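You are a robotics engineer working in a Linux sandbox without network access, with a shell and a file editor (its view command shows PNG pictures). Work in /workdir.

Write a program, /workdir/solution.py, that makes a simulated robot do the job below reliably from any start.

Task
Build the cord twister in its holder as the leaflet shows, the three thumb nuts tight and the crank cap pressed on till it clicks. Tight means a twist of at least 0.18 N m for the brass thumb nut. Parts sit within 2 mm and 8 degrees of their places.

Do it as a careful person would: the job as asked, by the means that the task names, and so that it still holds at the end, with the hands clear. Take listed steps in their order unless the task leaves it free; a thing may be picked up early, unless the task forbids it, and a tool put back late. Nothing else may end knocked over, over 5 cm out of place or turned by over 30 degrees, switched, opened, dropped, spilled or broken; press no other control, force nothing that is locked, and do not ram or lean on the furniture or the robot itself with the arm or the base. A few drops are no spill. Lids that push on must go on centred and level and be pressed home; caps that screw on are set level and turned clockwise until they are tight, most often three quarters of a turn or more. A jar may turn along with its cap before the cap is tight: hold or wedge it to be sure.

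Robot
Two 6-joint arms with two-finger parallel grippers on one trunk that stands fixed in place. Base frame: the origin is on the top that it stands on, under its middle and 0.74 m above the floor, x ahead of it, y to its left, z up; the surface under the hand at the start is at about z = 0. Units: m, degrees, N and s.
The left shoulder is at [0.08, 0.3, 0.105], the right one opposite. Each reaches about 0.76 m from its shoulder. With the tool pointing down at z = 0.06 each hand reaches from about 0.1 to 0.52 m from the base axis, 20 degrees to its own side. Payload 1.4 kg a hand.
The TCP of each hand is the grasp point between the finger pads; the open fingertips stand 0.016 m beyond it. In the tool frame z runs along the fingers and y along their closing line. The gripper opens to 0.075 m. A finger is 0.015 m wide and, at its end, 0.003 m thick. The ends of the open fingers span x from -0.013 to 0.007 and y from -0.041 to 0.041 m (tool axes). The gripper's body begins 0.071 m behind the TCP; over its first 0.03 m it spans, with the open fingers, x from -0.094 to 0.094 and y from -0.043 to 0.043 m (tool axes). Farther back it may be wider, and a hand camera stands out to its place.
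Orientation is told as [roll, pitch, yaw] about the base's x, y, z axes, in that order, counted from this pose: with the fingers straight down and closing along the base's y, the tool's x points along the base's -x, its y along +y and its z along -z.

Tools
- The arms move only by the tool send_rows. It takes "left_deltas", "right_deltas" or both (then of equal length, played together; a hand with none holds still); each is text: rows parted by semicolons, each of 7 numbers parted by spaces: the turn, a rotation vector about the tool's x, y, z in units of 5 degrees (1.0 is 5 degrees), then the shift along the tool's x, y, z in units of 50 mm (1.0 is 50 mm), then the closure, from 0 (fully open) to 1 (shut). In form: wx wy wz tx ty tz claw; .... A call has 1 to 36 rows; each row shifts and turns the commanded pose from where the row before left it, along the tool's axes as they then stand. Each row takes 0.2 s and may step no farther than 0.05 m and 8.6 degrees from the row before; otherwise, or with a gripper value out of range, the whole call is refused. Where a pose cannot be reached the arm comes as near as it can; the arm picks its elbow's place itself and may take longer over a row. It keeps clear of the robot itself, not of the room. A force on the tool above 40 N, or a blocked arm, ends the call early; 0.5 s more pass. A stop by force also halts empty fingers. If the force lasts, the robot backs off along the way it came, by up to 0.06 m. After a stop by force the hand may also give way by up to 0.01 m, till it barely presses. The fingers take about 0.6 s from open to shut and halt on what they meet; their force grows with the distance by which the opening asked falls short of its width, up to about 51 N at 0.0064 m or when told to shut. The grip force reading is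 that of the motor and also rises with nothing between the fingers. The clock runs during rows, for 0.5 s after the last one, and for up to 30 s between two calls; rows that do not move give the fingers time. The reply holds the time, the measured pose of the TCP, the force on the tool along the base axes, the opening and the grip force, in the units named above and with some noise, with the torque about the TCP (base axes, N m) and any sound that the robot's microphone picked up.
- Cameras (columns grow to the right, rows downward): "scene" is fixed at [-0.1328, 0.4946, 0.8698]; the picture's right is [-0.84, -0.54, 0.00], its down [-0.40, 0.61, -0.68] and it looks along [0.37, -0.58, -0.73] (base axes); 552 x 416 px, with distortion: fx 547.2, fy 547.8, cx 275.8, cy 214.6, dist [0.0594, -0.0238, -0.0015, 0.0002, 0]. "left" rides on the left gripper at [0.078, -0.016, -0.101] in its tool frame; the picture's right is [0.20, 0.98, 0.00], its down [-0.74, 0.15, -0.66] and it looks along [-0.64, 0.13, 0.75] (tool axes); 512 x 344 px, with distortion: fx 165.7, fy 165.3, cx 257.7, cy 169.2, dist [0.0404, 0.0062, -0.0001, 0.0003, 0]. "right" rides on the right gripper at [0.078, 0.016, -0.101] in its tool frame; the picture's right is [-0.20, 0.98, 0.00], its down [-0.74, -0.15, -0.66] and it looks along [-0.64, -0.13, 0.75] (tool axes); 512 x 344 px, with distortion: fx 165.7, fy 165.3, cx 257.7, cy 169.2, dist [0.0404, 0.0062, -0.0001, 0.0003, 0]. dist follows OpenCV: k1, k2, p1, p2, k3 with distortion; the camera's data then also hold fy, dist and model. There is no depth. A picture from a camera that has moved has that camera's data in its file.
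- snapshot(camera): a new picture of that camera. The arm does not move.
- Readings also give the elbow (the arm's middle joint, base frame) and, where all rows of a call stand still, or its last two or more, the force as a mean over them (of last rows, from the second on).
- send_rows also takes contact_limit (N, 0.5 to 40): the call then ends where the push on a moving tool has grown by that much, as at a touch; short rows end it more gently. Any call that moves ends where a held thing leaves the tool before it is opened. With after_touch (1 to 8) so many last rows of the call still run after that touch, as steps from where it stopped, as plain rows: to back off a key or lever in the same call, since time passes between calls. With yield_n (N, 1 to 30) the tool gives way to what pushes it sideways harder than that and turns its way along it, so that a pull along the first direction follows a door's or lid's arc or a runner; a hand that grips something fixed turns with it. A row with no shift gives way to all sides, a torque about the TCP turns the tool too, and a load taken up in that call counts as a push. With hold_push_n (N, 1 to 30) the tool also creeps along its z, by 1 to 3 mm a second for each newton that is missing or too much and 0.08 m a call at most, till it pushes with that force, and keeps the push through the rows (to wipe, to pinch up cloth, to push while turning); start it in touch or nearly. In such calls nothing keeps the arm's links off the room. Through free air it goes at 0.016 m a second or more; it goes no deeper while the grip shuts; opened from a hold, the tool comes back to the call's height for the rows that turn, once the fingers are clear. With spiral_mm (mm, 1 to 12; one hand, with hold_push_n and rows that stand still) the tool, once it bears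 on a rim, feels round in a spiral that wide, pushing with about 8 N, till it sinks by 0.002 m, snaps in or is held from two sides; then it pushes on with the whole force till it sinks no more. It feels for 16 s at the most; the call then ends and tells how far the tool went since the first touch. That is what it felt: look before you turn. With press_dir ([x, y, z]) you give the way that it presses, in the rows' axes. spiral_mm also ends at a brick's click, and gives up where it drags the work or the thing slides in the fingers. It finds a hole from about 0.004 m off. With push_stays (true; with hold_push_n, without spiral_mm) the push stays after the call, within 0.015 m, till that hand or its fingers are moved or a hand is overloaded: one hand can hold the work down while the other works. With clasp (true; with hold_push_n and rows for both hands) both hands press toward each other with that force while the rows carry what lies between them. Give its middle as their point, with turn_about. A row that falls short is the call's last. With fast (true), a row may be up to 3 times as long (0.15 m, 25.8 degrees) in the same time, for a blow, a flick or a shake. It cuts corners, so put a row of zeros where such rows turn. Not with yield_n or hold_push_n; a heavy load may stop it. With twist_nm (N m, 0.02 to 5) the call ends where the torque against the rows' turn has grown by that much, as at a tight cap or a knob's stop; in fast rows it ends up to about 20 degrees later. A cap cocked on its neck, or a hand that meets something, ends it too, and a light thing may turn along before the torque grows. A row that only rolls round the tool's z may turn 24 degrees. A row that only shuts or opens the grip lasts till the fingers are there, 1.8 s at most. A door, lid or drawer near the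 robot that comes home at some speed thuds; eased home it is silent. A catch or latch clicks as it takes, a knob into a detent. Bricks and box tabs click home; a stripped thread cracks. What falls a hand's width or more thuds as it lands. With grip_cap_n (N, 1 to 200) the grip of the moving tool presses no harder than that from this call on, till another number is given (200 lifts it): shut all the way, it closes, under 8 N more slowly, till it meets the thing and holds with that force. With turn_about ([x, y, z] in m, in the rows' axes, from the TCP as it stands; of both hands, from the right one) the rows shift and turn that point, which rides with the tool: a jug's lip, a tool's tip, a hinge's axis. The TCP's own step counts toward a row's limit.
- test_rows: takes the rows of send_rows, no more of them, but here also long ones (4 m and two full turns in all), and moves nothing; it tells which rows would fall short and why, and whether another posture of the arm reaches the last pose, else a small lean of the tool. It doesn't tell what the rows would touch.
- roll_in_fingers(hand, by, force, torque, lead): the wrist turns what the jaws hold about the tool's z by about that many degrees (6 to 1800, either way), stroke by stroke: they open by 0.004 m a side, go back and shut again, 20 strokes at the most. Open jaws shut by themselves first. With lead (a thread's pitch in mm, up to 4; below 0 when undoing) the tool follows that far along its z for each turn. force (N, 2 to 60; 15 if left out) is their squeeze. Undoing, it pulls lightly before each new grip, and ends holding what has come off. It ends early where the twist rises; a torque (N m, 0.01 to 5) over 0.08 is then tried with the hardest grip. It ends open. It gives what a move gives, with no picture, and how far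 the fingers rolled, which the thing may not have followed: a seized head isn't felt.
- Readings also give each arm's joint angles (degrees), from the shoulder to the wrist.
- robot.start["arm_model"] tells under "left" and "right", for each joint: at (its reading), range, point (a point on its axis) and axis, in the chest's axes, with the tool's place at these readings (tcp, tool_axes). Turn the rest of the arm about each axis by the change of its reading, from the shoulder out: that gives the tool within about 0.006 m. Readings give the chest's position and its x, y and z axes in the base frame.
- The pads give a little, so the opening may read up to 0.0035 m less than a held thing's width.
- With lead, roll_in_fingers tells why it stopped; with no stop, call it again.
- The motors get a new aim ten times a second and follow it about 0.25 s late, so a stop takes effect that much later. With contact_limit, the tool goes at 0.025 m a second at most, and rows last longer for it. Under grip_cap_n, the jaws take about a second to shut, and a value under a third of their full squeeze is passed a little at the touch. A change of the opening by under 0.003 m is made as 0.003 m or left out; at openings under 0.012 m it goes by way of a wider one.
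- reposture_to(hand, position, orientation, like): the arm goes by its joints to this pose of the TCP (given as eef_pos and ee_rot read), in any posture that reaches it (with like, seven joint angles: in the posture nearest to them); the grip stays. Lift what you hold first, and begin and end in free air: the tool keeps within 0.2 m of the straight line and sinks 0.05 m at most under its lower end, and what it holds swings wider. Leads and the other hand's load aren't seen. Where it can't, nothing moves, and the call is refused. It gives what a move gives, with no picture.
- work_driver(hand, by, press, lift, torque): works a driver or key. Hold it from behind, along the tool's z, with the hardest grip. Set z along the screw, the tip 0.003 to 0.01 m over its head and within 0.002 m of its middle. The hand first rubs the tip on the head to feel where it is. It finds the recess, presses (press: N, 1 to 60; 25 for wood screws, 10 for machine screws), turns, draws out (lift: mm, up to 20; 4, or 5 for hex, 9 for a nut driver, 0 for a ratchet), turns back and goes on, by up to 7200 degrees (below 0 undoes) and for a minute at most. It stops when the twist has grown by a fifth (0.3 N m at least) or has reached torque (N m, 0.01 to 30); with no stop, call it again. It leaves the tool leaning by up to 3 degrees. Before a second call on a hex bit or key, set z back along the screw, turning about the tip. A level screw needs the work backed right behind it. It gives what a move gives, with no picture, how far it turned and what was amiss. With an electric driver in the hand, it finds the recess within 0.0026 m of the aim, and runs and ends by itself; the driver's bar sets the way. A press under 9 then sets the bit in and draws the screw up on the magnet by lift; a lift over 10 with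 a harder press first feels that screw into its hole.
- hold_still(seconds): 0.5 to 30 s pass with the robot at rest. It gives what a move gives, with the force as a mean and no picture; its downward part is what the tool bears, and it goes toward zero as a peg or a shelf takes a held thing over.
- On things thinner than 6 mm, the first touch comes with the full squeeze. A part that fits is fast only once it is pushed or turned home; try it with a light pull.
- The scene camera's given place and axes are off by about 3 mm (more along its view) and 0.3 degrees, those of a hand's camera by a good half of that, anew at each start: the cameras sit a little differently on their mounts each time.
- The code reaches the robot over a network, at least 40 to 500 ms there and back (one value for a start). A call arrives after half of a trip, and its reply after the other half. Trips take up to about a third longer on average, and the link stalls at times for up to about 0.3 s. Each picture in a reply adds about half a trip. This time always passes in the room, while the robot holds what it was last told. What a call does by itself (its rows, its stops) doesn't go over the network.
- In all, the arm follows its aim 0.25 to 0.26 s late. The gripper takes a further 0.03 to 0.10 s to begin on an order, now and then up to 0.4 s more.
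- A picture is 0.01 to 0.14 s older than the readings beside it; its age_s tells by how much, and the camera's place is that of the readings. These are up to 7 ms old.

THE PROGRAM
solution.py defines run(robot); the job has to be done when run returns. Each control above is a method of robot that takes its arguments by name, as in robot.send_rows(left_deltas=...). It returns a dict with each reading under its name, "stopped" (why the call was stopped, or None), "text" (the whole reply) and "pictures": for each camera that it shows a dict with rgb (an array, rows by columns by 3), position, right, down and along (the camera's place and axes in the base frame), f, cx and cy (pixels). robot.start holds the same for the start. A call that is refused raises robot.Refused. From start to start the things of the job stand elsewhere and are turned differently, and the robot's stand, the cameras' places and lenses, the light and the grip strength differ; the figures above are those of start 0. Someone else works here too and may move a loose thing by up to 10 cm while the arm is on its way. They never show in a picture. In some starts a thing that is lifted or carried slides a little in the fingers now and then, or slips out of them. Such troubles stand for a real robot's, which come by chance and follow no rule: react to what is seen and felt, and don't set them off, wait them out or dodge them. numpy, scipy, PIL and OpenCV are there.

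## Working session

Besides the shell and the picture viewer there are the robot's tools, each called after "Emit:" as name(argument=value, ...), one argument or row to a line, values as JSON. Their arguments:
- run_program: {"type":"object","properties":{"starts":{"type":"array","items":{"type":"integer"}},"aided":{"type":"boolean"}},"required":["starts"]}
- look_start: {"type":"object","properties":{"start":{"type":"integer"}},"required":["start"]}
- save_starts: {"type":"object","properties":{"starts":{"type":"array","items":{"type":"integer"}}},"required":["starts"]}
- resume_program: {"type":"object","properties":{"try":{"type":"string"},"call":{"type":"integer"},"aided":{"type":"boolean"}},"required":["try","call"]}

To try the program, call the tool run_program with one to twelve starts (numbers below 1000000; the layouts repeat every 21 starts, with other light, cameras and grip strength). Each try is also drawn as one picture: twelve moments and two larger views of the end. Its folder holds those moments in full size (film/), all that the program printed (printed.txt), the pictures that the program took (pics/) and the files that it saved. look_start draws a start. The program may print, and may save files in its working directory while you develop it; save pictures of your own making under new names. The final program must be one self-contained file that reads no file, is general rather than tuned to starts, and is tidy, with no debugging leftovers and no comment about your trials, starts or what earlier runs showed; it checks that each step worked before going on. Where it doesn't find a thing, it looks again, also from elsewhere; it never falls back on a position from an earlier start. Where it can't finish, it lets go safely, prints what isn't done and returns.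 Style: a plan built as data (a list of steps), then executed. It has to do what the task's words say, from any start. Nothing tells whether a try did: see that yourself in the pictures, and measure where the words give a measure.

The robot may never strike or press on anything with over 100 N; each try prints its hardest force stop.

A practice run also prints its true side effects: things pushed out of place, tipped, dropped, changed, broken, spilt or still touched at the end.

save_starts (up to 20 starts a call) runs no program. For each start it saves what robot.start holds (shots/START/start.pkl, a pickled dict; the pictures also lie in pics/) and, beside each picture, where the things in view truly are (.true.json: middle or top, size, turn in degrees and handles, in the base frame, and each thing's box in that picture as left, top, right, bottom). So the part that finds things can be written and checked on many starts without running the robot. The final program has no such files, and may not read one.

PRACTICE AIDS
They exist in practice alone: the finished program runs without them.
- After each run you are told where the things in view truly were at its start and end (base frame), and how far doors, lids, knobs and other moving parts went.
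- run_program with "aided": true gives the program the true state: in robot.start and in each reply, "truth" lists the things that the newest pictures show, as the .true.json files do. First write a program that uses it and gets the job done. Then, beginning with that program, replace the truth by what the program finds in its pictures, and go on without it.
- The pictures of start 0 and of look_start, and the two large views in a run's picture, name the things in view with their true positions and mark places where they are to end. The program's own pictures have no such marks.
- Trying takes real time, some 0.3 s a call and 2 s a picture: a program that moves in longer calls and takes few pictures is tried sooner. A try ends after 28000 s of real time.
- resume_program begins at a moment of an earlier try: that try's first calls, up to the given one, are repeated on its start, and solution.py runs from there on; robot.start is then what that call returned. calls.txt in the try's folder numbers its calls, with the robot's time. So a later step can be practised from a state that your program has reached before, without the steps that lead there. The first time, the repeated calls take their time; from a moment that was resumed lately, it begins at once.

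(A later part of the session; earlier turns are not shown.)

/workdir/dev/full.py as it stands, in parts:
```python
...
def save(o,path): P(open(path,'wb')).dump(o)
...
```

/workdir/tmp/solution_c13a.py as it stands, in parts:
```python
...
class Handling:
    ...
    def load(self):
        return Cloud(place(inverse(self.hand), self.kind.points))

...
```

```bash
cd /workdir; cat src/n_work.py
```

```text
# ---------------------------------------------------------------- handling one part

PRESENT = 0.35
NUT_TURNS, MOST_TURNS = 6.2, 12
CRANK_PLAY = 5 * DEG
TIGHT = 0.31  # as read: the twist asked for, the wrist's friction, and a margin


class Stuck(Trouble):
    """A held part did not go into its seat."""


def realigned(kind, old, new):
    """A part's new frame, spun like the old one if its spin cannot be seen."""
    if not kind.round:
        return new
    if new[:3, 2] @ old[:3, 2] < 0:
        new = new @ pose(TOOL_DOWN, kind.height * UP)
    return pose(shortest_turn(old[:3, 2], new[:3, 2]) @ old[:3, :3], new[:3, 3])


class Handling:
    """One arm bringing one part to a goal frame. Heights and misses are in mm from that goal."""

    def __init__(self, bench, move):
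        self.bench, self.move, self.arm, self.part, self.kind = bench, move, move.arm, move.part, move.part.kind
        self.hand, self.goal = move.hand, move.goal
        self.offset, self.doubt, self.retreat = np.zeros(3), np.eye(3), None

    @property
    def around(self):
        return self.bench.solids(self.part)

    @property
    def frame(self):
        """Where the held part is, by the joints and by what the last picture added to them."""
        return shifted(self.arm.tool, self.offset) @ inverse(self.hand)

    @property
    def holding(self):
        return self.arm.opening > min(self.move.grip.width / 3, 5) * MM

    @property
    def load(self):
        return Cloud(place(inverse(self.hand), self.kind.points))

    @property
    def spin(self):
        """How far the hand is turned from the goal; clockwise it may be over half a turn."""
        return wrap(yaw_of(self.frame) - yaw_of(self.goal) + 2) - 2

    def tool_at(self, height, spin=0.0):
        return shifted(self.goal @ flat_pose(0, 0, spin) @ self.hand, height * MM * UP)

    def reach(self):
        arm, move = self.arm, self.move
        if arm.opening > move.opening + 2 * MM:
            arm.set_jaws(move.opening)
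        before = shifted(move.start @ move.hand, move.way_in)
        self.bench.go(arm, arm.joints(before))
        if norm(difference(arm.tool, before)[:3]) > 4 * MM:
            arm.settle(before, 2.5 * MM, tries=2)
        if arm.opening < move.opening - 2 * MM:
            arm.set_jaws(move.opening)

    def grasp(self):
        """Goes to the part, makes sure that it is still there, and closes on it."""
        arm, kind, move, part, bench = self.arm, self.kind, self.move, self.part, self.bench
        self.reach()
        view = bench.look(arm)
        doubt = spread((2, 2, 0.3), (0.3, 0.3, 3) if abs(part.frame[2, 2]) > 0.999 else 1.5)
        frame = realigned(kind, move.start, fit_edges(kind, part.frame, [view], self.around, FINE, doubt)[0])
        if not (part.confirmed or part.seated) and colour_overlap(kind, frame[None], [view], self.around)[0] < PRESENT:
            found = bench.inspect(part)
            if found:
                found.confirmed = norm(found.heart - part.heart) < 3 * MM
            raise Trouble(f"a {kind.name} was not seen where it had been")
        pick = frame @ move.hand
        self.retreat = shifted(pick, move.way_in)
        arm.glide(shifted(pick, 0.25 * move.way_in), 12 * MM)
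        arm.settle(pick)
        arm.set_jaws(0, grip_cap_n=200)
        if not -5.5 * MM < arm.opening - move.grip.width * MM < MM:
            raise Trouble(f"the fingers missed a {kind.name}")
        held = inverse(arm.tool) @ frame
        held[:3, :3] = shortest_turn(held[:3, 2], held[:3, 2] * (1, 0, 1)) @ held[:3, :3]
        held[1, 3] -= place(held, np.array([move.grip.x, 0, np.mean(move.grip.z)]) * MM)[1]
        self.hand = inverse(held)

    def take(self):
        self.grasp()
        self.part.seated = self.arm.clicked = False
        self.arm.glide(shifted(self.arm.tool, self.move.way_up), 6 * MM)
        self.arm.held, self.retreat = self.part, None

    def sight(self):
        """A picture from the hand, tied to the paddle if that is in its holder."""
        arm, bench = self.arm, self.bench
        view = bench.look(arm)
        if bench.paddle.seated:
            marks = [part for part in bench.parts if part.seated and part.kind in (COVER, SPACER) and part is not self.part]
            register(view, bench.origin, marks, np.r_[self.around, self.kind.solids(self.frame)])
            self.offset = (view.pose @ inverse(arm.mount))[:3, 3] - arm.tool[:3, 3]
        return view

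    def miss(self, look=True):
        if look:
            self.sight()
        return (self.frame[:3, 3] - self.goal[:3, 3]) / MM

    def measure(self):
        """Finds how the part sits in the fingers; it may have slid there."""
        kind, view, tool = self.kind, self.sight(), shifted(self.arm.tool, self.offset)
        axes, upright = np.kron(np.eye(2), tool[:3, :3]), spread((0, 0, 1.5), (0, 0, 0 if kind.round else 1.5))
        start = turned_to_holes(self.frame, [view], self.around) if kind is COVER else self.frame
        firm, slid = (fit_edges(kind, start, [view], self.around, tolerances, axes @ spread((play, 0.6, play), (0.7, 2.8, 0.7)) @ axes.T + upright)
                      for play, tolerances in ((1, FINE), (4, (6, 4) + FINE)))
        frame, _, doubt = slid if slid[1] > firm[1] + 0.12 else firm
        frame = realigned(kind, self.frame, frame)
        lever = np.c_[np.eye(3), np.cross(np.eye(3), frame[:3, 3] - place(frame, kind.heart)).T] / MM
        self.hand, self.doubt = inverse(frame) @ tool, lever @ doubt @ lever.T
        return view

    def carry(self, rise, strict=True):
        """Brings the part over its goal and measures it there."""
        arm = self.arm
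        self.bench.go(arm, arm.joints(self.tool_at(rise)), self.load)
        if not self.holding:
            raise Trouble(f"a {self.kind.name} has left the fingers")
        self.measure()
        if strict and arm.clearance(np.nan_to_num(arm.joints(self.tool_at(0))), self.around)[0] < -1.5 * MM:
            raise Trouble(f"a {self.kind.name} has slid too far in the fingers")
        arm.trim = 0.8 * (arm.true_pose(arm.told_joints(arm.command))[:3, 3] - arm.tool[:3, 3]) - self.offset

    def hold_aside(self):
        """Holds the part level and high on the arm's own side."""
        arm, draw = self.arm, self.bench.random.uniform
        frames = pose(axis_turn(2, draw(-2, 2, 600)), arm.foot + draw((0.1, -0.35, 0.03), (0.4, 0.35, 0.15), (600, 3)))
        q = arm.joints(frames[arm.sign * (self.goal[1, 3] - frames[:, 1, 3]) > 0.34] @ self.hand)
        q = q[arm.slack(q) > 8 * DEG]
        q = q[arm.clearance(q, self.bench.obstacles(arm), load=self.load) > 25 * MM]
        if not len(q):
            raise Trouble(f"there is no room to hold the {self.kind.name}")
        self.bench.go(arm, q[arm.effort(q).argmin()], self.load)
        self.part.frame = self.frame

    def hover(self, *heights, look=True):
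        """Comes down over the goal in steps, making up for the joints' sag and friction at each."""
        for height in heights:
            self.arm.glide(self.tool_at(height), 4 * MM, rest=1)
            self.arm.trim = self.arm.trim - 0.7 * (self.miss(look) - height * UP) * MM

    def aim(self, height, force=0.0, spin=0.0, aside=(0, 0, 0)):
        return self.arm.aim(shifted(self.tool_at(height, spin), np.multiply(aside, MM)), -force * UP, inverse(self.hand)[:3, 3])

    def press(self, height, force=0.0):
        goal = self.aim(height, force)
        self.arm.move([*between(self.arm.command, goal, 2.5 * MM), goal, goal])

    def arc(self, start, end, height, force, step):
        """The poses that turn the hand about the goal's axis."""
        return [self.aim(height, force, spin) for spin in np.linspace(start, end, 1 + max(1, math.ceil(abs(end - start) / step)))[1:]]

    def sweep(self, start, end, height, force=0.0, step=3 * DEG):
        self.arm.move(self.arc(start, end, height, force, step))

    def stir(self, height, force, size):
        """Rubs the part round on what it has met."""
        ring = [self.aim(height, force, size * DEG * math.sin(1.5 * angle), size * heading(angle)) for angle in np.arange(17) * math.pi / 4]
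        self.arm.move([*between(self.arm.command, ring[0], 2.5 * MM), *ring[1:], *[self.aim(height, force)] * 2])

    def feel_in(self, mouth, taps=20, reach=0.9):
        """Taps the part on the mouth of its seat, each time where it most likely fits, until it sinks in."""
        arm, random = self.arm, self.bench.random
        self.hover(mouth + 8, mouth + 5)
        errors = random.multivariate_normal(np.zeros(3), 1.5 * self.doubt + 0.3 * np.eye(3), 3000)
        weights = np.ones(len(errors))
        for tap in range(taps):
            weights /= weights.sum()
            choices = -errors[random.choice(len(errors), 150, p=weights), :2]
            gaps = choices[:, None] + errors[:, :2]
            aim = np.r_[choices[(np.exp(-dot(gaps, gaps) / 2) @ weights).argmax()], -weights @ errors[:, 2]]
            rows = [self.aim(mouth + height, force, aside=aim) for height, force in
                    ((5, 0), (5, 0), (3.2, 0), (1.6, 0), (0, 0), (-0.6, 0.8), (-1.2, 1.6), (-1.8, 2.5), (-1.8, 2.5))]
            arm.move([*between(arm.command, rows[0], 4 * MM), *rows[1:]])
            miss = self.miss() - mouth * UP
            if miss[2] < aim[2] - 2.5:
                arm.move([self.aim(mouth - depth, 2, aside=(*miss[:2], aim[2])) for depth in (3.5, 5, 6.5, 6.5, 6.5)])
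                miss = self.miss(False) - mouth * UP
                if miss[2] < aim[2] - 5:
                    self.hand = inverse(self.goal) @ shifted(self.tool_at(0), np.r_[miss[:2], aim[2]] * MM)
                    return
            if abs(miss[2] - aim[2]) > 2.5:
                errors = errors * 1.2 - (miss[2] - aim[2]) * UP
            weights *= 1 - 0.85 * ramp(norm((errors + miss)[:, :2]), reach + 0.4, reach - 0.4)
            weights *= (np.exp(-(errors[:, 2] + miss[2]) ** 2) + 0.02) ** (0.2 if tap else 1)
            arm.trim = arm.trim + 0.5 * (aim - miss) * (1, 1, 0) * MM
        raise Stuck(f"a {self.kind.name} did not find its seat")

    def lower(self, end=0.0, force=2.0, step=10.0, steer=0.0):
        """Lowers the part in steps to a height and presses it there, stirring it wherever it sticks."""
        start = self.miss(False)[2]
        for height in np.linspace(start, end, 2 + int(max(start - end, 0) / step))[1:]:
            last = height == end
            self.press(height, force * last)
            for stirs in range(4):
                miss = self.miss(steer > 0 or last)
                self.arm.trim = self.arm.trim - steer * miss * (1, 1, 0) * MM
                if miss[2] < height + (2.5 if last and not stirs else 4):
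                    break
                if stirs == 3:
                    raise Stuck(f"a {self.kind.name} stuck {miss[2]:.0f} mm over its seat")
                self.stir(height, force + stirs, 1 + stirs)

    def withdraw(self, rise):
        if norm(self.miss(False)[:2]) < 20 and self.miss(False)[2] < rise:
            self.arm.glide(shifted(self.arm.tool, (rise - self.miss(False)[2]) * MM * UP), 3 * MM)

    def release(self):
        arm, tool = self.arm, self.arm.tool
        arm.trim = np.zeros(3)
        arm.glide(tool)
        arm.set_jaws(self.move.grip.width * MM + LET_GO)
        arm.held, self.part.frame, self.retreat = None, self.goal, shifted(tool, self.move.way_out)
        arm.glide(self.retreat)
        self.retreat = None

    def confirm(self):
        """Checks by sight that the released part is at its goal."""
        self.hand = inverse(self.goal) @ shifted(self.arm.tool, self.offset)
        view = self.sight()
        frame = fit_edges(self.kind, self.goal, [view], self.around, FINE, spread((0.3, 0.3, 3), 0.5))[0]
        if abs(frame[2, 3] - self.goal[2, 3]) > 4 * MM or colour_overlap(self.kind, frame[None], [view], self.around)[0] < PRESENT:
            raise Trouble(f"a {self.kind.name} was not seen in its seat")
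        self.part.seated = True

    def lay_down(self):
        """Puts the held part on the free spot that is its goal, and sees how it has come to lie."""
        self.carry(RELAY_RISE / MM, False)
        self.hover(6, look=False)
        room = self.arm.clearance(np.nan_to_num(self.arm.joints(self.tool_at(0))), self.around)[0]
        self.arm.glide(self.tool_at(max(-0.5, -room / MM)), 3 * MM, rest=1)
        self.release()
        part, view = self.part, self.bench.look(self.arm)
        frame = fit_edges(self.kind, self.goal, [view], self.around, (4,) + FINE, spread((4, 4, 0.5), (3, 3, 8)))[0]
        found = appraised(self.kind, realigned(self.kind, self.goal, frame), [view], self.around, FINE, spread(0.5, 1))
        part.frame, part.confirmed = realigned(self.kind, self.goal, found.frame), False
        part.inspected = found.score > SURE and norm(part.heart - place(self.goal, self.kind.heart)) < 5 * MM
        part.score = found.score if part.inspected else LIKELY

    def abandon(self):
        """Empties the hand after a trouble, and leaves the part to be looked at again."""
        arm, part, bench = self.arm, self.part, self.bench
        bench.failed_grasps.append(self.move.start @ self.move.hand)
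        if arm.held:
            arm.set_jaws(0)
        if arm.held and self.kind is CAP and arm.clicked:
            self.release()
        elif arm.held and self.holding:
            self.withdraw(60 if self.kind in (SPACER, COVER, PINION) else 30)
            frames = np.concatenate([like_frames(self.kind, frame, 2) for frame in bench.resting_places(part, (0,))])
            holds = Holds(arm, self.kind, frames, self.around, RELAY_RISE, choices=(self.hand[None], np.array([self.move.grip]), np.zeros(1)))
            holds.costs += 4 * (0 not in self.kind.rests) * (frames[:, 2, 2] > 0.99)
            move = best_move(part, [holds], [holds])
            self.goal = move.goal if move else self.move.start
            self.move = replace(self.move, way_out=move.way_out if move else self.move.way_in)
            self.lay_down()
        elif arm.held:
            arm.held, part.frame = None, self.goal if norm(self.miss(False)[:2]) < 10 else at_rest(self.kind, self.frame, self.around)
            arm.glide(shifted(arm.tool, 10 * MM * UP))
        elif self.retreat is not None:
            arm.set_jaws(max(self.move.opening, arm.opening + LET_GO))
            retreat, self.retreat, arm.trim = pose(arm.tool[:3, :3], self.retreat[:3, 3]), None, np.zeros(3)
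            arm.glide(retreat)
        if not part.seated:
            part.score, part.inspected, part.confirmed = LIKELY, False, False

    # how each kind of part is brought home

    def slip_in(self, seat):
        self.feel_in(seat.mouth)
        self.lower(force=seat.force)

    def slide_in(self, seat):
        """Sets the paddle down nose first, and rocks it up to the holder's front lips and then its handle down into the fork."""
        arm, level = self.arm, self.goal
        nose, (ahead, left) = np.array([34, 0, 50]) * MM, level[:3, :2].T

        def frame(tip, back, aside=0.0, swing=0.0):
            tipped = turned_about(level @ flat_pose(0, 0, swing * DEG), place(level, nose), tip * DEG * left)
            return shifted(tipped, (aside * left - back * ahead) * MM)

        def aim(onward, down, bearing, *stance):
            return arm.aim(frame(*stance) @ self.hand, onward * ahead - down * UP, place(inverse(self.hand), nose * (bearing, 1, 1)))

        self.goal = frame(5.5, 7)
        try:
            self.hover(15, 9, 4, look=False)
        finally:
            self.goal = level
        waves, shares = np.sin(np.arange(1, 37) * math.pi / 6), np.minimum(np.arange(1, 37) / 12, 1)
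        arm.move([aim(0, 2 * share, 1, 5.5, 7, 4 * wave * share) for wave, share in zip(waves[:24], shares)])
        for force in (3, 4.5, 6):
            arm.move([aim(force * share, 1.5, 1, 5.5, 7 - 7 * share, 3 * wave) for wave, share in zip(waves[:24], shares)])
            arm.move([aim(force - 0.5, 3, 1 - 2 * share, 5.5 - 5.5 * share, 0, 0, (3 + force) * wave) for wave, share in zip(waves, shares)])
            arm.move([aim(1, 3, -1, 0, 0, 0, 3 * wave) for wave in waves[:12]] + [aim(0, 2, -1, 0, 0)] * 2)
            if arm.tool[2, 3] < self.tool_at(2.2)[2, 3]:
                return
        raise Stuck("the paddle did not sink into its holder")

    def steer_down(self, seat):
        self.hover(seat.mouth + 10, seat.mouth + 7, seat.mouth + 4)
        self.lower(force=seat.force, step=3.5, steer=0.4)

    def mesh_in(self, seat):
        """Turns the drive gear's teeth to the gaps of the pinions', and tries round about that until it sinks."""
        view, goal = self.sight(), self.goal
        wanted = 7.5 * DEG - self.bench.pinion_phase / 2 + yaw_of(self.bench.origin)
        spin = wrap(wanted - yaw_of(goal) - tooth_phase(DRIVE, self.frame, [view], self.around)[0], 15 * DEG)
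        for tried, offset in enumerate((0, -2, 2, 0, -4, 4, -1, 1, -6, 6)):
            self.goal = shifted(goal @ flat_pose(0, 0, spin + offset * DEG), min(tried, 2) * 0.6 * MM * heading(2.4 * tried))
            self.hover(*(seat.mouth + np.array([14, 10, 6.5, 3])))
            self.press(seat.mouth - 1, 1.5)
            if self.miss()[2] > seat.mouth - 3:
                self.stir(seat.mouth - 1, 2.5, 1.5)
            if self.miss(False)[2] < seat.mouth - 3:
                return self.lower(force=seat.force)
        raise Stuck("the drive gear did not mesh")

    def turn_in(self, seat):
        """Sets the crank on the shaft and turns it to and fro until it drops on the square."""
        arm = self.arm
        self.feel_in(seat.mouth)
        self.lower(11, 2)

        def cost(end):
            tools = np.array([self.tool_at(6, spin) for spin in np.linspace(0, end, 8)])
            return (awkwardness(arm, tools) + tightness(arm.clearance(np.nan_to_num(arm.joints(tools)), self.around) + MM)).max()

        end = min((seat.sweep * DEG, -seat.sweep * DEG), key=cost)
        if cost(end) == np.inf:
            raise Trouble("there is no room to turn the crank")
        height, spin = self.miss(False)[2], 0.0
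        for stage in np.abs((np.arange(1, 31) + 5) % 10 - 5):
            if self.miss(False)[2] < 7:
                break
            self.sweep(spin, end * stage / 5, height, 3)
            spin = end * stage / 5
        self.sweep(spin, -2 * CRANK_PLAY, self.miss(False)[2], 1, 4 * DEG)
        self.sweep(-2 * CRANK_PLAY, CRANK_PLAY, self.miss(False)[2], 1)
        self.lower(force=seat.force)

    def click_on(self, seat):
        try:
            self.feel_in(seat.mouth, 25, 0.6)
            self.lower(1.5, 3)
        except Stuck:
            if not self.arm.clicked:
                raise
        for force in (6, 9, 13, 17, 21):
            self.press(0, force)
            if self.arm.clicked:
                return self.press(0, force + 2)
        raise Stuck("the cap did not click")

    def screw_down(self, stroke):
        """Runs a nut down its stud with a light grip, then turns it with a firm one until it is found tight twice running."""
        arm, part = self.arm, self.part
        self.reach()
        self.sight()
        self.retreat, arm.trim = self.tool_at(20), arm.trim - self.offset
        self.hover(20, 8, 3, 0, look=False)
        tight = 0
        while tight < 2:
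            if part.turns > MOST_TURNS:
                raise Unfinished("a thumb nut did not get tight")
            left = (NUT_TURNS - part.turns) * 2 * math.pi
            with self.gripping(14 if left > 20 * DEG else 46):
                if left > 20 * DEG:
                    part.turns += min(stroke, left) / (2 * math.pi)
                    arm.move(self.arc(0, -min(stroke, left), 0, 1, 21 * DEG), fast=True)
                else:
                    part.turns += 0.25
                    tight = tight + 1 if self.tighten(min(stroke, 75 * DEG) if tight else stroke) else 0
        self.release()

    @contextlib.contextmanager
    def gripping(self, squeeze):
        """Lets go of a nut, turns the hand back and grips the nut in the middle of the fingers, to turn it about its own axis."""
        arm, across = self.arm, self.tool_at(0)[:3, 1]
        for _ in range(4):
            back = [arm.told_pose(arm.q), NUT_OPENING, *self.arc(self.spin, 0, 0, 0, 21 * DEG)]
            arm.move([*back, self.aim(0), self.aim(0), 0.0], fast=True, grip_cap_n=squeeze)
            miss = self.miss(False) * MM
            miss -= across * (miss @ across)
            arm.trim = arm.trim - 0.6 * miss
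            if norm(miss) < 3 * MM:
                break
        if norm(miss) > 5 * MM or not 20 * MM < arm.opening < 30 * MM:
            raise Trouble("the fingers missed a thumb nut")
        trim, arm.trim, self.hand = arm.trim, -self.offset, inverse(self.goal) @ shifted(self.tool_at(0), miss)
        yield
        arm.trim, self.hand = trim, self.move.hand

    def tighten(self, stroke):
        """Turns a nut on with a grip that slips before the thread would strip. Tells whether it was tight."""
        twists, spin = [], 0.0
        while spin < stroke - 4 * DEG and norm(self.miss(False)) < 7:
            spin += (8 if len(twists) > 3 and max(twists[-3:]) < TIGHT / 2 else 4) * DEG
            self.arm.move([self.aim(0, 0, -min(spin, stroke))] * 2)
            twists.append(self.arm.twist)
            if sum(twist > TIGHT for twist in twists[-6:]) >= 3:
                return True
        return False
```

```bash
cd /workdir; cat src/e_arm.py; tail -130 runs/048_start136/calls.txt | awk '{printf "%s:%s:%s ", $1,$2,substr($4,1,4)} END {print ""}'; ls runs/048_start136/pics | grep png | tail -40 | tr '\n' ' '
```

```text
# ---------------------------------------------------------------- moving an arm

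class Trouble(Exception):
    """Something went otherwise than planned; the step may be tried again."""


class Unfinished(Exception):
    """The job cannot go on."""


ROW_SHIFT, ROW_TURN = 0.05, 5 * DEG
STIFFNESS = np.array([80.0, 80, 80, 10, 10, 10])


def between(a, b, shift=0.01, angle=4 * DEG):
    """Poses on the straight way from a to b, without a."""
    step = difference(b, a)
    count = max(1, math.ceil(norm(step[:3]) / shift), math.ceil(norm(step[3:]) / angle))
    return np.array([nudged(a, step * (k + 1) / count) for k in range(count)])


def joint_steps(a, b, angle=3 * DEG):
    return np.linspace(a, b, 2 + int(np.abs(b - a).max() / angle))[1:]


class Arm(Body):
    """An arm's readings, the pose it was last told to take, and its basic moves."""

    def __init__(self, robot, side):
        super().__init__(side, robot.start)
        self.limits[2, 0] = 25 * DEG
        self.robot, self.claw, self.trim, self.held = robot, 0.0, np.zeros(3), None
        self.random, self.clicked, self.balked = np.random.default_rng(1), False, None
        self.parked = np.radians((-45 * self.sign, -40, 118, 50, 0, 0))
        upper_arm = (chain(self.parked)[1][:2] + self.foot) * (1, -1, 1)
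        self.hull = np.concatenate([skin(corners, 35) for corners, _ in hand_pieces(0.03, self.sign)[-4:]])
        feet = [block(WORLD, (48, 70), (y - 69, y + 69), (0, 56), 34) for y in (300, -300)] + [post(WORLD, 59, (0, 128), self.foot[:2] / MM)]
        self.barred = np.array([*feet, rod(*upper_arm, 80), post(WORLD, 85, (0, 140), upper_arm[0, :2] / MM)])
        self.note(robot.start)
        self.command = self.read

    def note(self, reply):
        self.read = self.read_pose(reply)
        self.q = self.told_joints(self.read)
        self.opening = reply[self.side + "_opening"]
        self.twist = reply[self.side + "_ft_torque"][2]
        self.reply = self.listen(reply)

    def listen(self, reply):
        self.clicked |= bool(re.search("heard.*(snap|click)", reply.get("text", "")))
        return reply

    @property
    def tool(self):
        return self.true_pose(self.q)

    def play(self, steps, **options):
        """Sends poses, in the terms of the readings, and finger openings as rows. Gives why it stopped early, if it did."""
        rows, poses = [], []
        for step in steps:
            if np.isscalar(step):
                self.claw, step = 1 - min(step, OPEN) / OPEN, self.command
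            for told in between(self.command, step, 0.048, (25 if options.get("fast") else 8.4) * DEG):
                way, self.command = inverse(self.command) @ told, told
                poses.append(told)
                rows.append(" ".join(f"{value:.5f}" for value in (*turn_vector(way[:3, :3]) / ROW_TURN, *way[:3, 3] / ROW_SHIFT, self.claw)))
        for first in range(0, len(rows), 36):
            try:
                self.note(self.robot.send_rows(**{self.side + "_deltas": ";".join(rows[first:first + 36])}, **options))
            except self.robot.Refused as refusal:
                raise Unfinished(f"a move was refused: {refusal}") from None
            barred = re.search(r"row (\d+): the arm would meet", self.reply["text"])
            self.balked = self.told_joints(poses[first + int(barred[1]) - 1]) if barred else None
            if self.reply["stopped"] or "out of reach" in self.reply["text"]:
                self.command = self.read
                return self.reply["stopped"] or "out of reach"
        return None

    def move(self, steps, **options):
        stopped = self.play(steps, **options)
        if stopped:
            raise Trouble(f"the {self.side} arm was {stopped.split(';')[0]}")

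    def follow(self, corners, solids=None, load=None, rest=0):
        """Moves through joint positions, the slower the nearer things are, since the arm cuts corners."""
        told = [self.command]
        for a, b in zip([self.told_joints(self.command), *corners], corners):
            q = joint_steps(a, b, 0.25 * DEG)
            room = np.full(len(q), Cloud.FAR) if solids is None else np.repeat(self.clearance(q[::8], solids, load=load), 8)
            paces = np.maximum(ndimage.minimum_filter1d(room, 33) / Cloud.FAR, 0.55) ** 2
            fine = self.told_pose(q)
            for here, beyond, pace in zip(fine, fine[1:], paces):
                step = difference(beyond, told[-1])
                if norm(step[:3]) > 0.042 * pace or norm(step[3:]) > 8 * DEG * math.sqrt(pace):
                    told.append(here)
            told.append(fine[-1])
        self.move(told[1:] + told[-1:] * rest)
        self.trim = np.zeros(3)

    def travel(self, goal, solids, load=None, rest=0):
        self.follow(self.route(goal, solids, load), solids, load, rest)

    def aim(self, tool, push=(0, 0, 0), point=(0, 0, 0)):
        """The pose to ask for so that the soft joints rest at a true pose while a point of the tool pushes.

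        At the end of the arm's reach the tool leans outward about that point.
        """
        tool = shifted(tool, self.trim)
        outward = np.cross(unit((tool[:3, 3] - self.foot) * (1, 1, 0)), UP)
        for lean in np.arange(0, 16) * DEG:
            q = self.joints(turned_about(tool, place(tool, point), lean * outward))
            points, axes, told = joint_axes(q)
            q = q + dot(axes, np.cross(place(told, point) - points, push)) / STIFFNESS
            q[4:] = np.clip(q[4:], *self.limits[4:].T)
            if self.slack(q) >= 0:
                return self.told_pose(q)
        raise Trouble(f"out of the {self.side} arm's reach")

    def glide(self, tool, stride=8 * MM, rest=0, **load):
        """Moves straight to a true pose."""
        goal = self.aim(tool, **load)
        self.move([*between(self.command, goal, stride), *[goal] * rest])

    def settle(self, tool, within=0.8 * MM, point=(0, 0, 0), tries=3):
        """Moves to a true pose and makes up for the joints' friction until a point of the tool is there."""
        self.glide(tool, rest=1)
        for _ in range(tries):
            miss = place(tool, point) - place(self.tool, point)
            if norm(miss) < within:
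                break
            self.trim = self.trim + 0.7 * miss
            self.glide(tool)

    def set_jaws(self, opening, **options):
        self.play([opening], **options)

    def look(self):
        view = View(self.listen(self.robot.snapshot(camera=self.side))["pictures"][self.side], self)
        view.q, view.pose = self.q, self.mount
        cover_up(view, [skin(corners, 10) for corners, _ in hand_pieces(self.opening, self.sign)[:-2]], 4)
        view.pose = self.camera(self.q)
        return view

    def solids(self):
        """The arm with the room that the robot keeps around it."""
        tool, (shoulder, elbow, pitch, cross) = self.true_chain(self.q)
        solids = np.array(hand_solids(tool, self.opening, self.sign) + [rod(shoulder, elbow, 50), rod(elbow, pitch, 50), rod(pitch, cross, 45)])
        solids[:, 14:] += 20 * MM
        return list(solids)

    def clearance(self, q, solids, opening=None, load=None):
        """The room around the arm, its hand and a load (a cloud in the tool frame) at joint positions."""
        q = np.reshape(q, (-1, 6))
        tool, centres = self.true_chain(q)
        hand = hand_cloud(round((self.opening if opening is None else opening) / MM), self.sign)
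        solids = np.r_[np.reshape(solids, (-1, 16)), self.barred]
        shares = np.linspace(0, 1, 7)[:, None]
        links = np.concatenate([centres[:, k, None] * (1 - shares) + centres[:, k + 1, None] * shares for k in (1, 2)], 1)
        own = segment_gap(place(tool, self.hull), centres[:, 0], centres[:, 1]) - 0.036
        room = [hand.clearance(tool, solids), signed_distance(solids, links).min((1, 2), initial=1) - 0.045, own.min(1, initial=1)]
        return np.min(room + ([load.clearance(tool, solids)] if load else []), 0)

    def effort(self, q, start=None):
        return norm((q - (self.q if start is None else start)) * (1.5, 1.5, 1.5, 1, 1, 0.6))

    def route(self, goal, solids, load=None):
        """Joint positions to pass on a clear way to a goal: straight if possible, else lifted or round about."""
        if self.slack(goal) < 0:
            raise Trouble(f"out of the {self.side} arm's reach")
        ends = np.array([self.q, goal])
        end_room, end_slack = self.clearance(ends, solids, load=load), self.slack(ends).min()

        def clear(q):
            wanted = np.minimum(margin, (end_room - MM + 2.5 * margin * self.effort(q[:, None], ends)).min(1))
            allowed = self.balked is None or self.effort(q, self.balked) >= 0.95 * np.minimum(self.effort(ends, self.balked).min(), 0.3)
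            return allowed & (self.clearance(q, solids, load=load) >= wanted) & (self.slack(q) > min(end_slack - DEG, DEG))

        lift = np.array([0, -1, 0, 0, 0, 0]) * DEG
        raised = self.joints(shifted(self.true_pose(ends)[:, None], np.array([[20], [45], [80]]) * MM * UP))
        lifted = np.concatenate([*raised, *(ends[:, None] + np.array([[6], [13], [22], [35]]) * lift)])
        for count, margin in ((0, 26 * MM), (50, 22 * MM), (50, 14 * MM), (200, 9 * MM)):
            draw = self.random.uniform(0, 1, (2, count, 1))
            stops = np.r_[lifted, ends[0] + (ends[1] - ends[0]) * draw[0] + 45 * lift * draw[1] + self.random.normal(0, 16 * DEG, (count, 6))]
            stops = stops[self.slack(stops) > DEG]
            stops = np.r_[ends, stops[clear(stops)]]
            costs, known = self.effort(stops[:, None], stops) ** (1 + count / 300) + 0.1, set()
            for _ in range(30 + count):
                before, way = sparse.csgraph.dijkstra(costs, indices=1, return_predecessors=True)[1], [0]
                while before[way[-1]] >= 0:
                    way.append(before[way[-1]])
                for a, b in set(zip(way, way[1:])) - known:
                    q = joint_steps(stops[a], stops[b], 2 * DEG)
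                    if not all(clear(q[k::3]).all() for k in range(min(3, len(q)))):
                        costs[a, b] = costs[b, a] = 0
                        break
                    known.add((a, b))
                else:
                    if len(way) > 1:
                        return stops[way[1:]]
                    break
        raise Trouble(f"no clear way for the {self.side} arm")

    def viewpoints(self, target, distances, elevations, count=4000):
        """Reachable joint positions from which the camera shows a point, clear of the fingers; and the eyes."""
        draw = self.random.uniform
        back = (axis_turn(2, draw(0, 2 * math.pi, count)) @ axis_turn(1, math.pi / 2 - np.radians(draw(*elevations, count))))
        off_middle = axis_turn(0, np.radians(draw(-30, -17, count))) @ axis_turn(1, np.radians(draw(-15, 15, count)))
        rotation = back @ TOOL_DOWN @ axis_turn(2, draw(0, 2 * math.pi, count)) @ off_middle
        eyes = target + back[:, :, 2] * draw(*distances, (count, 1))
        q = self.joints(pose(rotation, eyes) @ inverse(self.mount))
        reached = self.slack(q) > 4 * DEG
        return q[reached], eyes[reached]
832:1527.2:send 833:1528.2:send 834:1529.2:send 835:1530.2:send 836:1532.7:send 837:1533.7:send 838:1534.7:send 839:1535.8:send 840:1536.8:send 841:1537.8:send 842:1538.8:send 843:1539.9:send 844:1540.9:send 845:1541.9:send 846:1543.0:send 847:1544.0:send 848:1545.1:send 849:1546.1:send 850:1547.2:send 851:1548.2:send 852:1549.2:send 853:1550.2:send 854:1551.1:send 855:1552.1:send 856:1553.3:send 857:1553.4:snap 858:1557.0:send 859:1558.0:send 860:1558.8:send 861:1559.7:send 862:1559.8:snap 863:1561.1:send 864:1562.3:send 865:1563.4:send 866:1565.0:send 867:1570.3:send 868:1570.4:snap 869:1571.8:send 870:1572.0:snap 871:1573.1:send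 872:1573.2:snap 873:1575.8:send 874:1575.9:snap 875:1577.7:send 876:1579.1:send 877:1579.2:snap 878:1581.4:send 879:1583.8:send 880:1585.4:send 881:1587.4:send 882:1587.5:snap 883:1588.7:send 884:1589.7:send 885:1591.3:send 886:1591.5:snap 887:1600.7:send 888:1601.7:send 889:1602.6:send 890:1603.4:send 891:1604.2:send 892:1604.3:snap 893:1605.6:send 894:1606.9:send 895:1607.7:send 896:1608.7:send 897:1610.3:send 898:1616.9:send 899:1617.0:snap 900:1618.4:send 901:1619.8:send 902:1620.7:send 903:1622.0:send 904:1623.7:send 905:1623.8:snap 906:1636.6:send 907:1640.9:send 908:1642.0:send 909:1642.1:snap 910:1643.4:send 911:1644.6:send 912:1645.4:send 913:1646.3:send 914:1647.1:send 915:1648.1:send 916:1649.7:send 917:1654.8:send 918:1655.0:snap 919:1656.6:send 920:1658.1:send 921:1658.9:send 922:1659.9:send 923:1661.6:send 924:1661.7:snap 925:1674.8:send 926:1676.2:send 927:1676.3:snap 928:1677.6:send 929:1678.9:send 930:1679.7:send 931:1680.5:send 932:1681.3:send 933:1682.4:send 934:1684.0:send 935:1689.0:send 936:1689.1:snap 937:1690.5:send 938:1690.7:snap 939:1691.8:send 940:1691.9:snap 941:1694.5:send 942:1694.6:snap 943:1698.8:send 944:1699.0:snap 945:1700.8:send 946:1702.8:send 947:1702.9:snap 948:1706.9:send 949:1710.5:send 950:1713.9:send 951:1714.7:send 952:1715.5:send 953:1716.5:send 954:1718.2:send 955:1722.3:send 956:1722.4:snap 957:1729.3:send 958:1729.4:snap 959:1736.3:send 960:1736.4:snap 961:1741.0:send 
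645_right.png 652_right.png 662_right.png 664_right.png 666_right.png 668_right.png 671_right.png 673_right.png 677_right.png 682_right.png 691_right.png 693_right.png 695_right.png 697_right.png 700_right.png 704_right.png 710_right.png 763_right.png 804_right.png 811_right.png 856_right.png 861_right.png 916_right.png 922_right.png 928_right.png 930_right.png 932_right.png 934_right.png 937_right.png 942_right.png 946_right.png 952_right.png 959_right.png 965_right.png 970_left.png 979_left.png 985_left.png 988_left.png 997_left.png 999_left.png 
```

```bash
cd /workdir; python3 - <<'E'
import glob,json,os,re
import numpy as np
d='runs/048_start136'
fs=sorted(glob.glob(d+'/pics/*.json'),key=lambda f:int(os.path.basename(f).split('_')[0]))
calls=[l.split() for l in open(d+'/calls.txt')]
snaps=[c for c in calls if c[-1]=='snapshot']
print(len(fs),len(snaps))
for f,c in list(zip(fs[::-1],snaps[::-1]))[:32][::-1]:
    j=json.load(open(f))
    print(c[0],c[1],os.path.basename(f),np.round(j['position'],3),np.round(j['along'],2))
E
```

```text
237 234
650 1147.6 704_right.json [ 0.284 -0.21   0.263] [ 0.02  0.58 -0.81]
656 1155.2 710_right.json [ 0.424 -0.174  0.231] [-0.43  0.59 -0.69]
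707 1270.0 763_right.json [ 0.423 -0.176  0.231] [-0.42  0.59 -0.69]
748 1318.0 804_right.json [ 0.404 -0.186  0.227] [-0.29  0.67 -0.69]
754 1325.2 811_right.json [ 0.413 -0.288  0.22 ] [-0.31  0.73 -0.61]
798 1430.5 856_right.json [ 0.364 -0.298  0.214] [ 0.03  0.8  -0.59]
803 1437.7 861_right.json [ 0.352 -0.199  0.24 ] [-0.49  0.42 -0.76]
857 1553.4 916_right.json [ 0.269 -0.228  0.23 ] [ 0.16  0.65 -0.74]
862 1559.8 922_right.json [ 0.189 -0.389  0.166] [ 0.62  0.26 -0.74]
868 1570.4 928_right.json [ 0.357 -0.092  0.271] [-0.11 -0.63 -0.77]
870 1572.0 930_right.json [ 0.361 -0.093  0.269] [-0.11 -0.6  -0.79]
872 1573.2 932_right.json [ 0.361 -0.093  0.267] [-0.11 -0.6  -0.79]
874 1575.9 934_right.json [ 0.362 -0.095  0.254] [-0.13 -0.61 -0.78]
877 1579.2 937_right.json [ 0.36  -0.096  0.252] [-0.11 -0.6  -0.79]
882 1587.5 942_right.json [ 0.36  -0.097  0.24 ] [-0.11 -0.6  -0.79]
886 1591.5 946_right.json [ 0.358 -0.098  0.272] [-0.12 -0.6  -0.79]
892 1604.3 952_right.json [ 0.212 -0.448  0.156] [ 0.64 -0.27 -0.72]
899 1617.0 959_right.json [ 0.411 -0.041  0.183] [-0.5   0.43 -0.75]
905 1623.8 965_right.json [ 0.413 -0.041  0.205] [-0.49  0.42 -0.76]
909 1642.1 970_left.json [0.259 0.118 0.081] [ 0.69 -0.71  0.15]
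918 1655.0 979_left.json [0.379 0.052 0.205] [-0.05  0.2  -0.98]
924 1661.7 985_left.json [0.386 0.058 0.219] [-0.07  0.21 -0.98]
927 1676.3 988_left.json [0.364 0.093 0.222] [-0.05 -0.3  -0.95]
936 1689.1 997_left.json [ 0.273 -0.04   0.129] [ 0.59 -0.75  0.3 ]
938 1690.7 999_left.json [ 0.272 -0.042  0.126] [ 0.59 -0.75  0.29]
940 1691.9 1001_left.json [ 0.271 -0.043  0.123] [ 0.59 -0.75  0.29]
942 1694.6 1003_left.json [ 0.271 -0.043  0.12 ] [ 0.59 -0.76  0.28]
944 1699.0 1005_left.json [ 0.27  -0.044  0.115] [ 0.6  -0.76  0.27]
947 1702.9 1008_left.json [ 0.27  -0.046  0.112] [ 0.59 -0.75  0.28]
956 1722.4 1017_left.json [ 0.307 -0.115  0.23 ] [ 0.74 -0.06 -0.67]
958 1729.4 1020_left.json [ 0.402 -0.078  0.184] [-0.74 -0.66 -0.13]
960 1736.4 1022_left.json [ 0.263 -0.17   0.19 ] [ 0.9   0.35 -0.24]
```

```bash
cd /workdir; python3 - <<'E'
from PIL import Image
d='runs/048_start136/pics/'
n=['1005_left','1008_left','1017_left','1022_left']
im=Image.new('RGB',(1024,688))
for k,f in enumerate(n): im.paste(Image.open(d+f+'.png'),((k%2)*512,(k//2)*344))
im.save('tmp/m136.png')
E
```

```text
(no output)
```

View /workdir/tmp/m136.png

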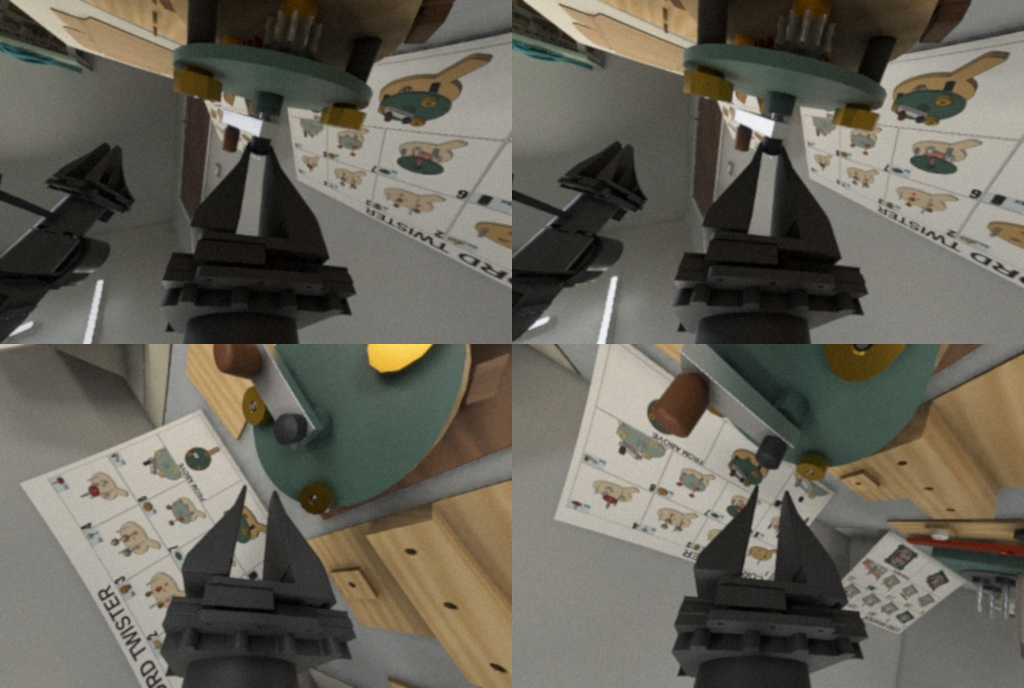

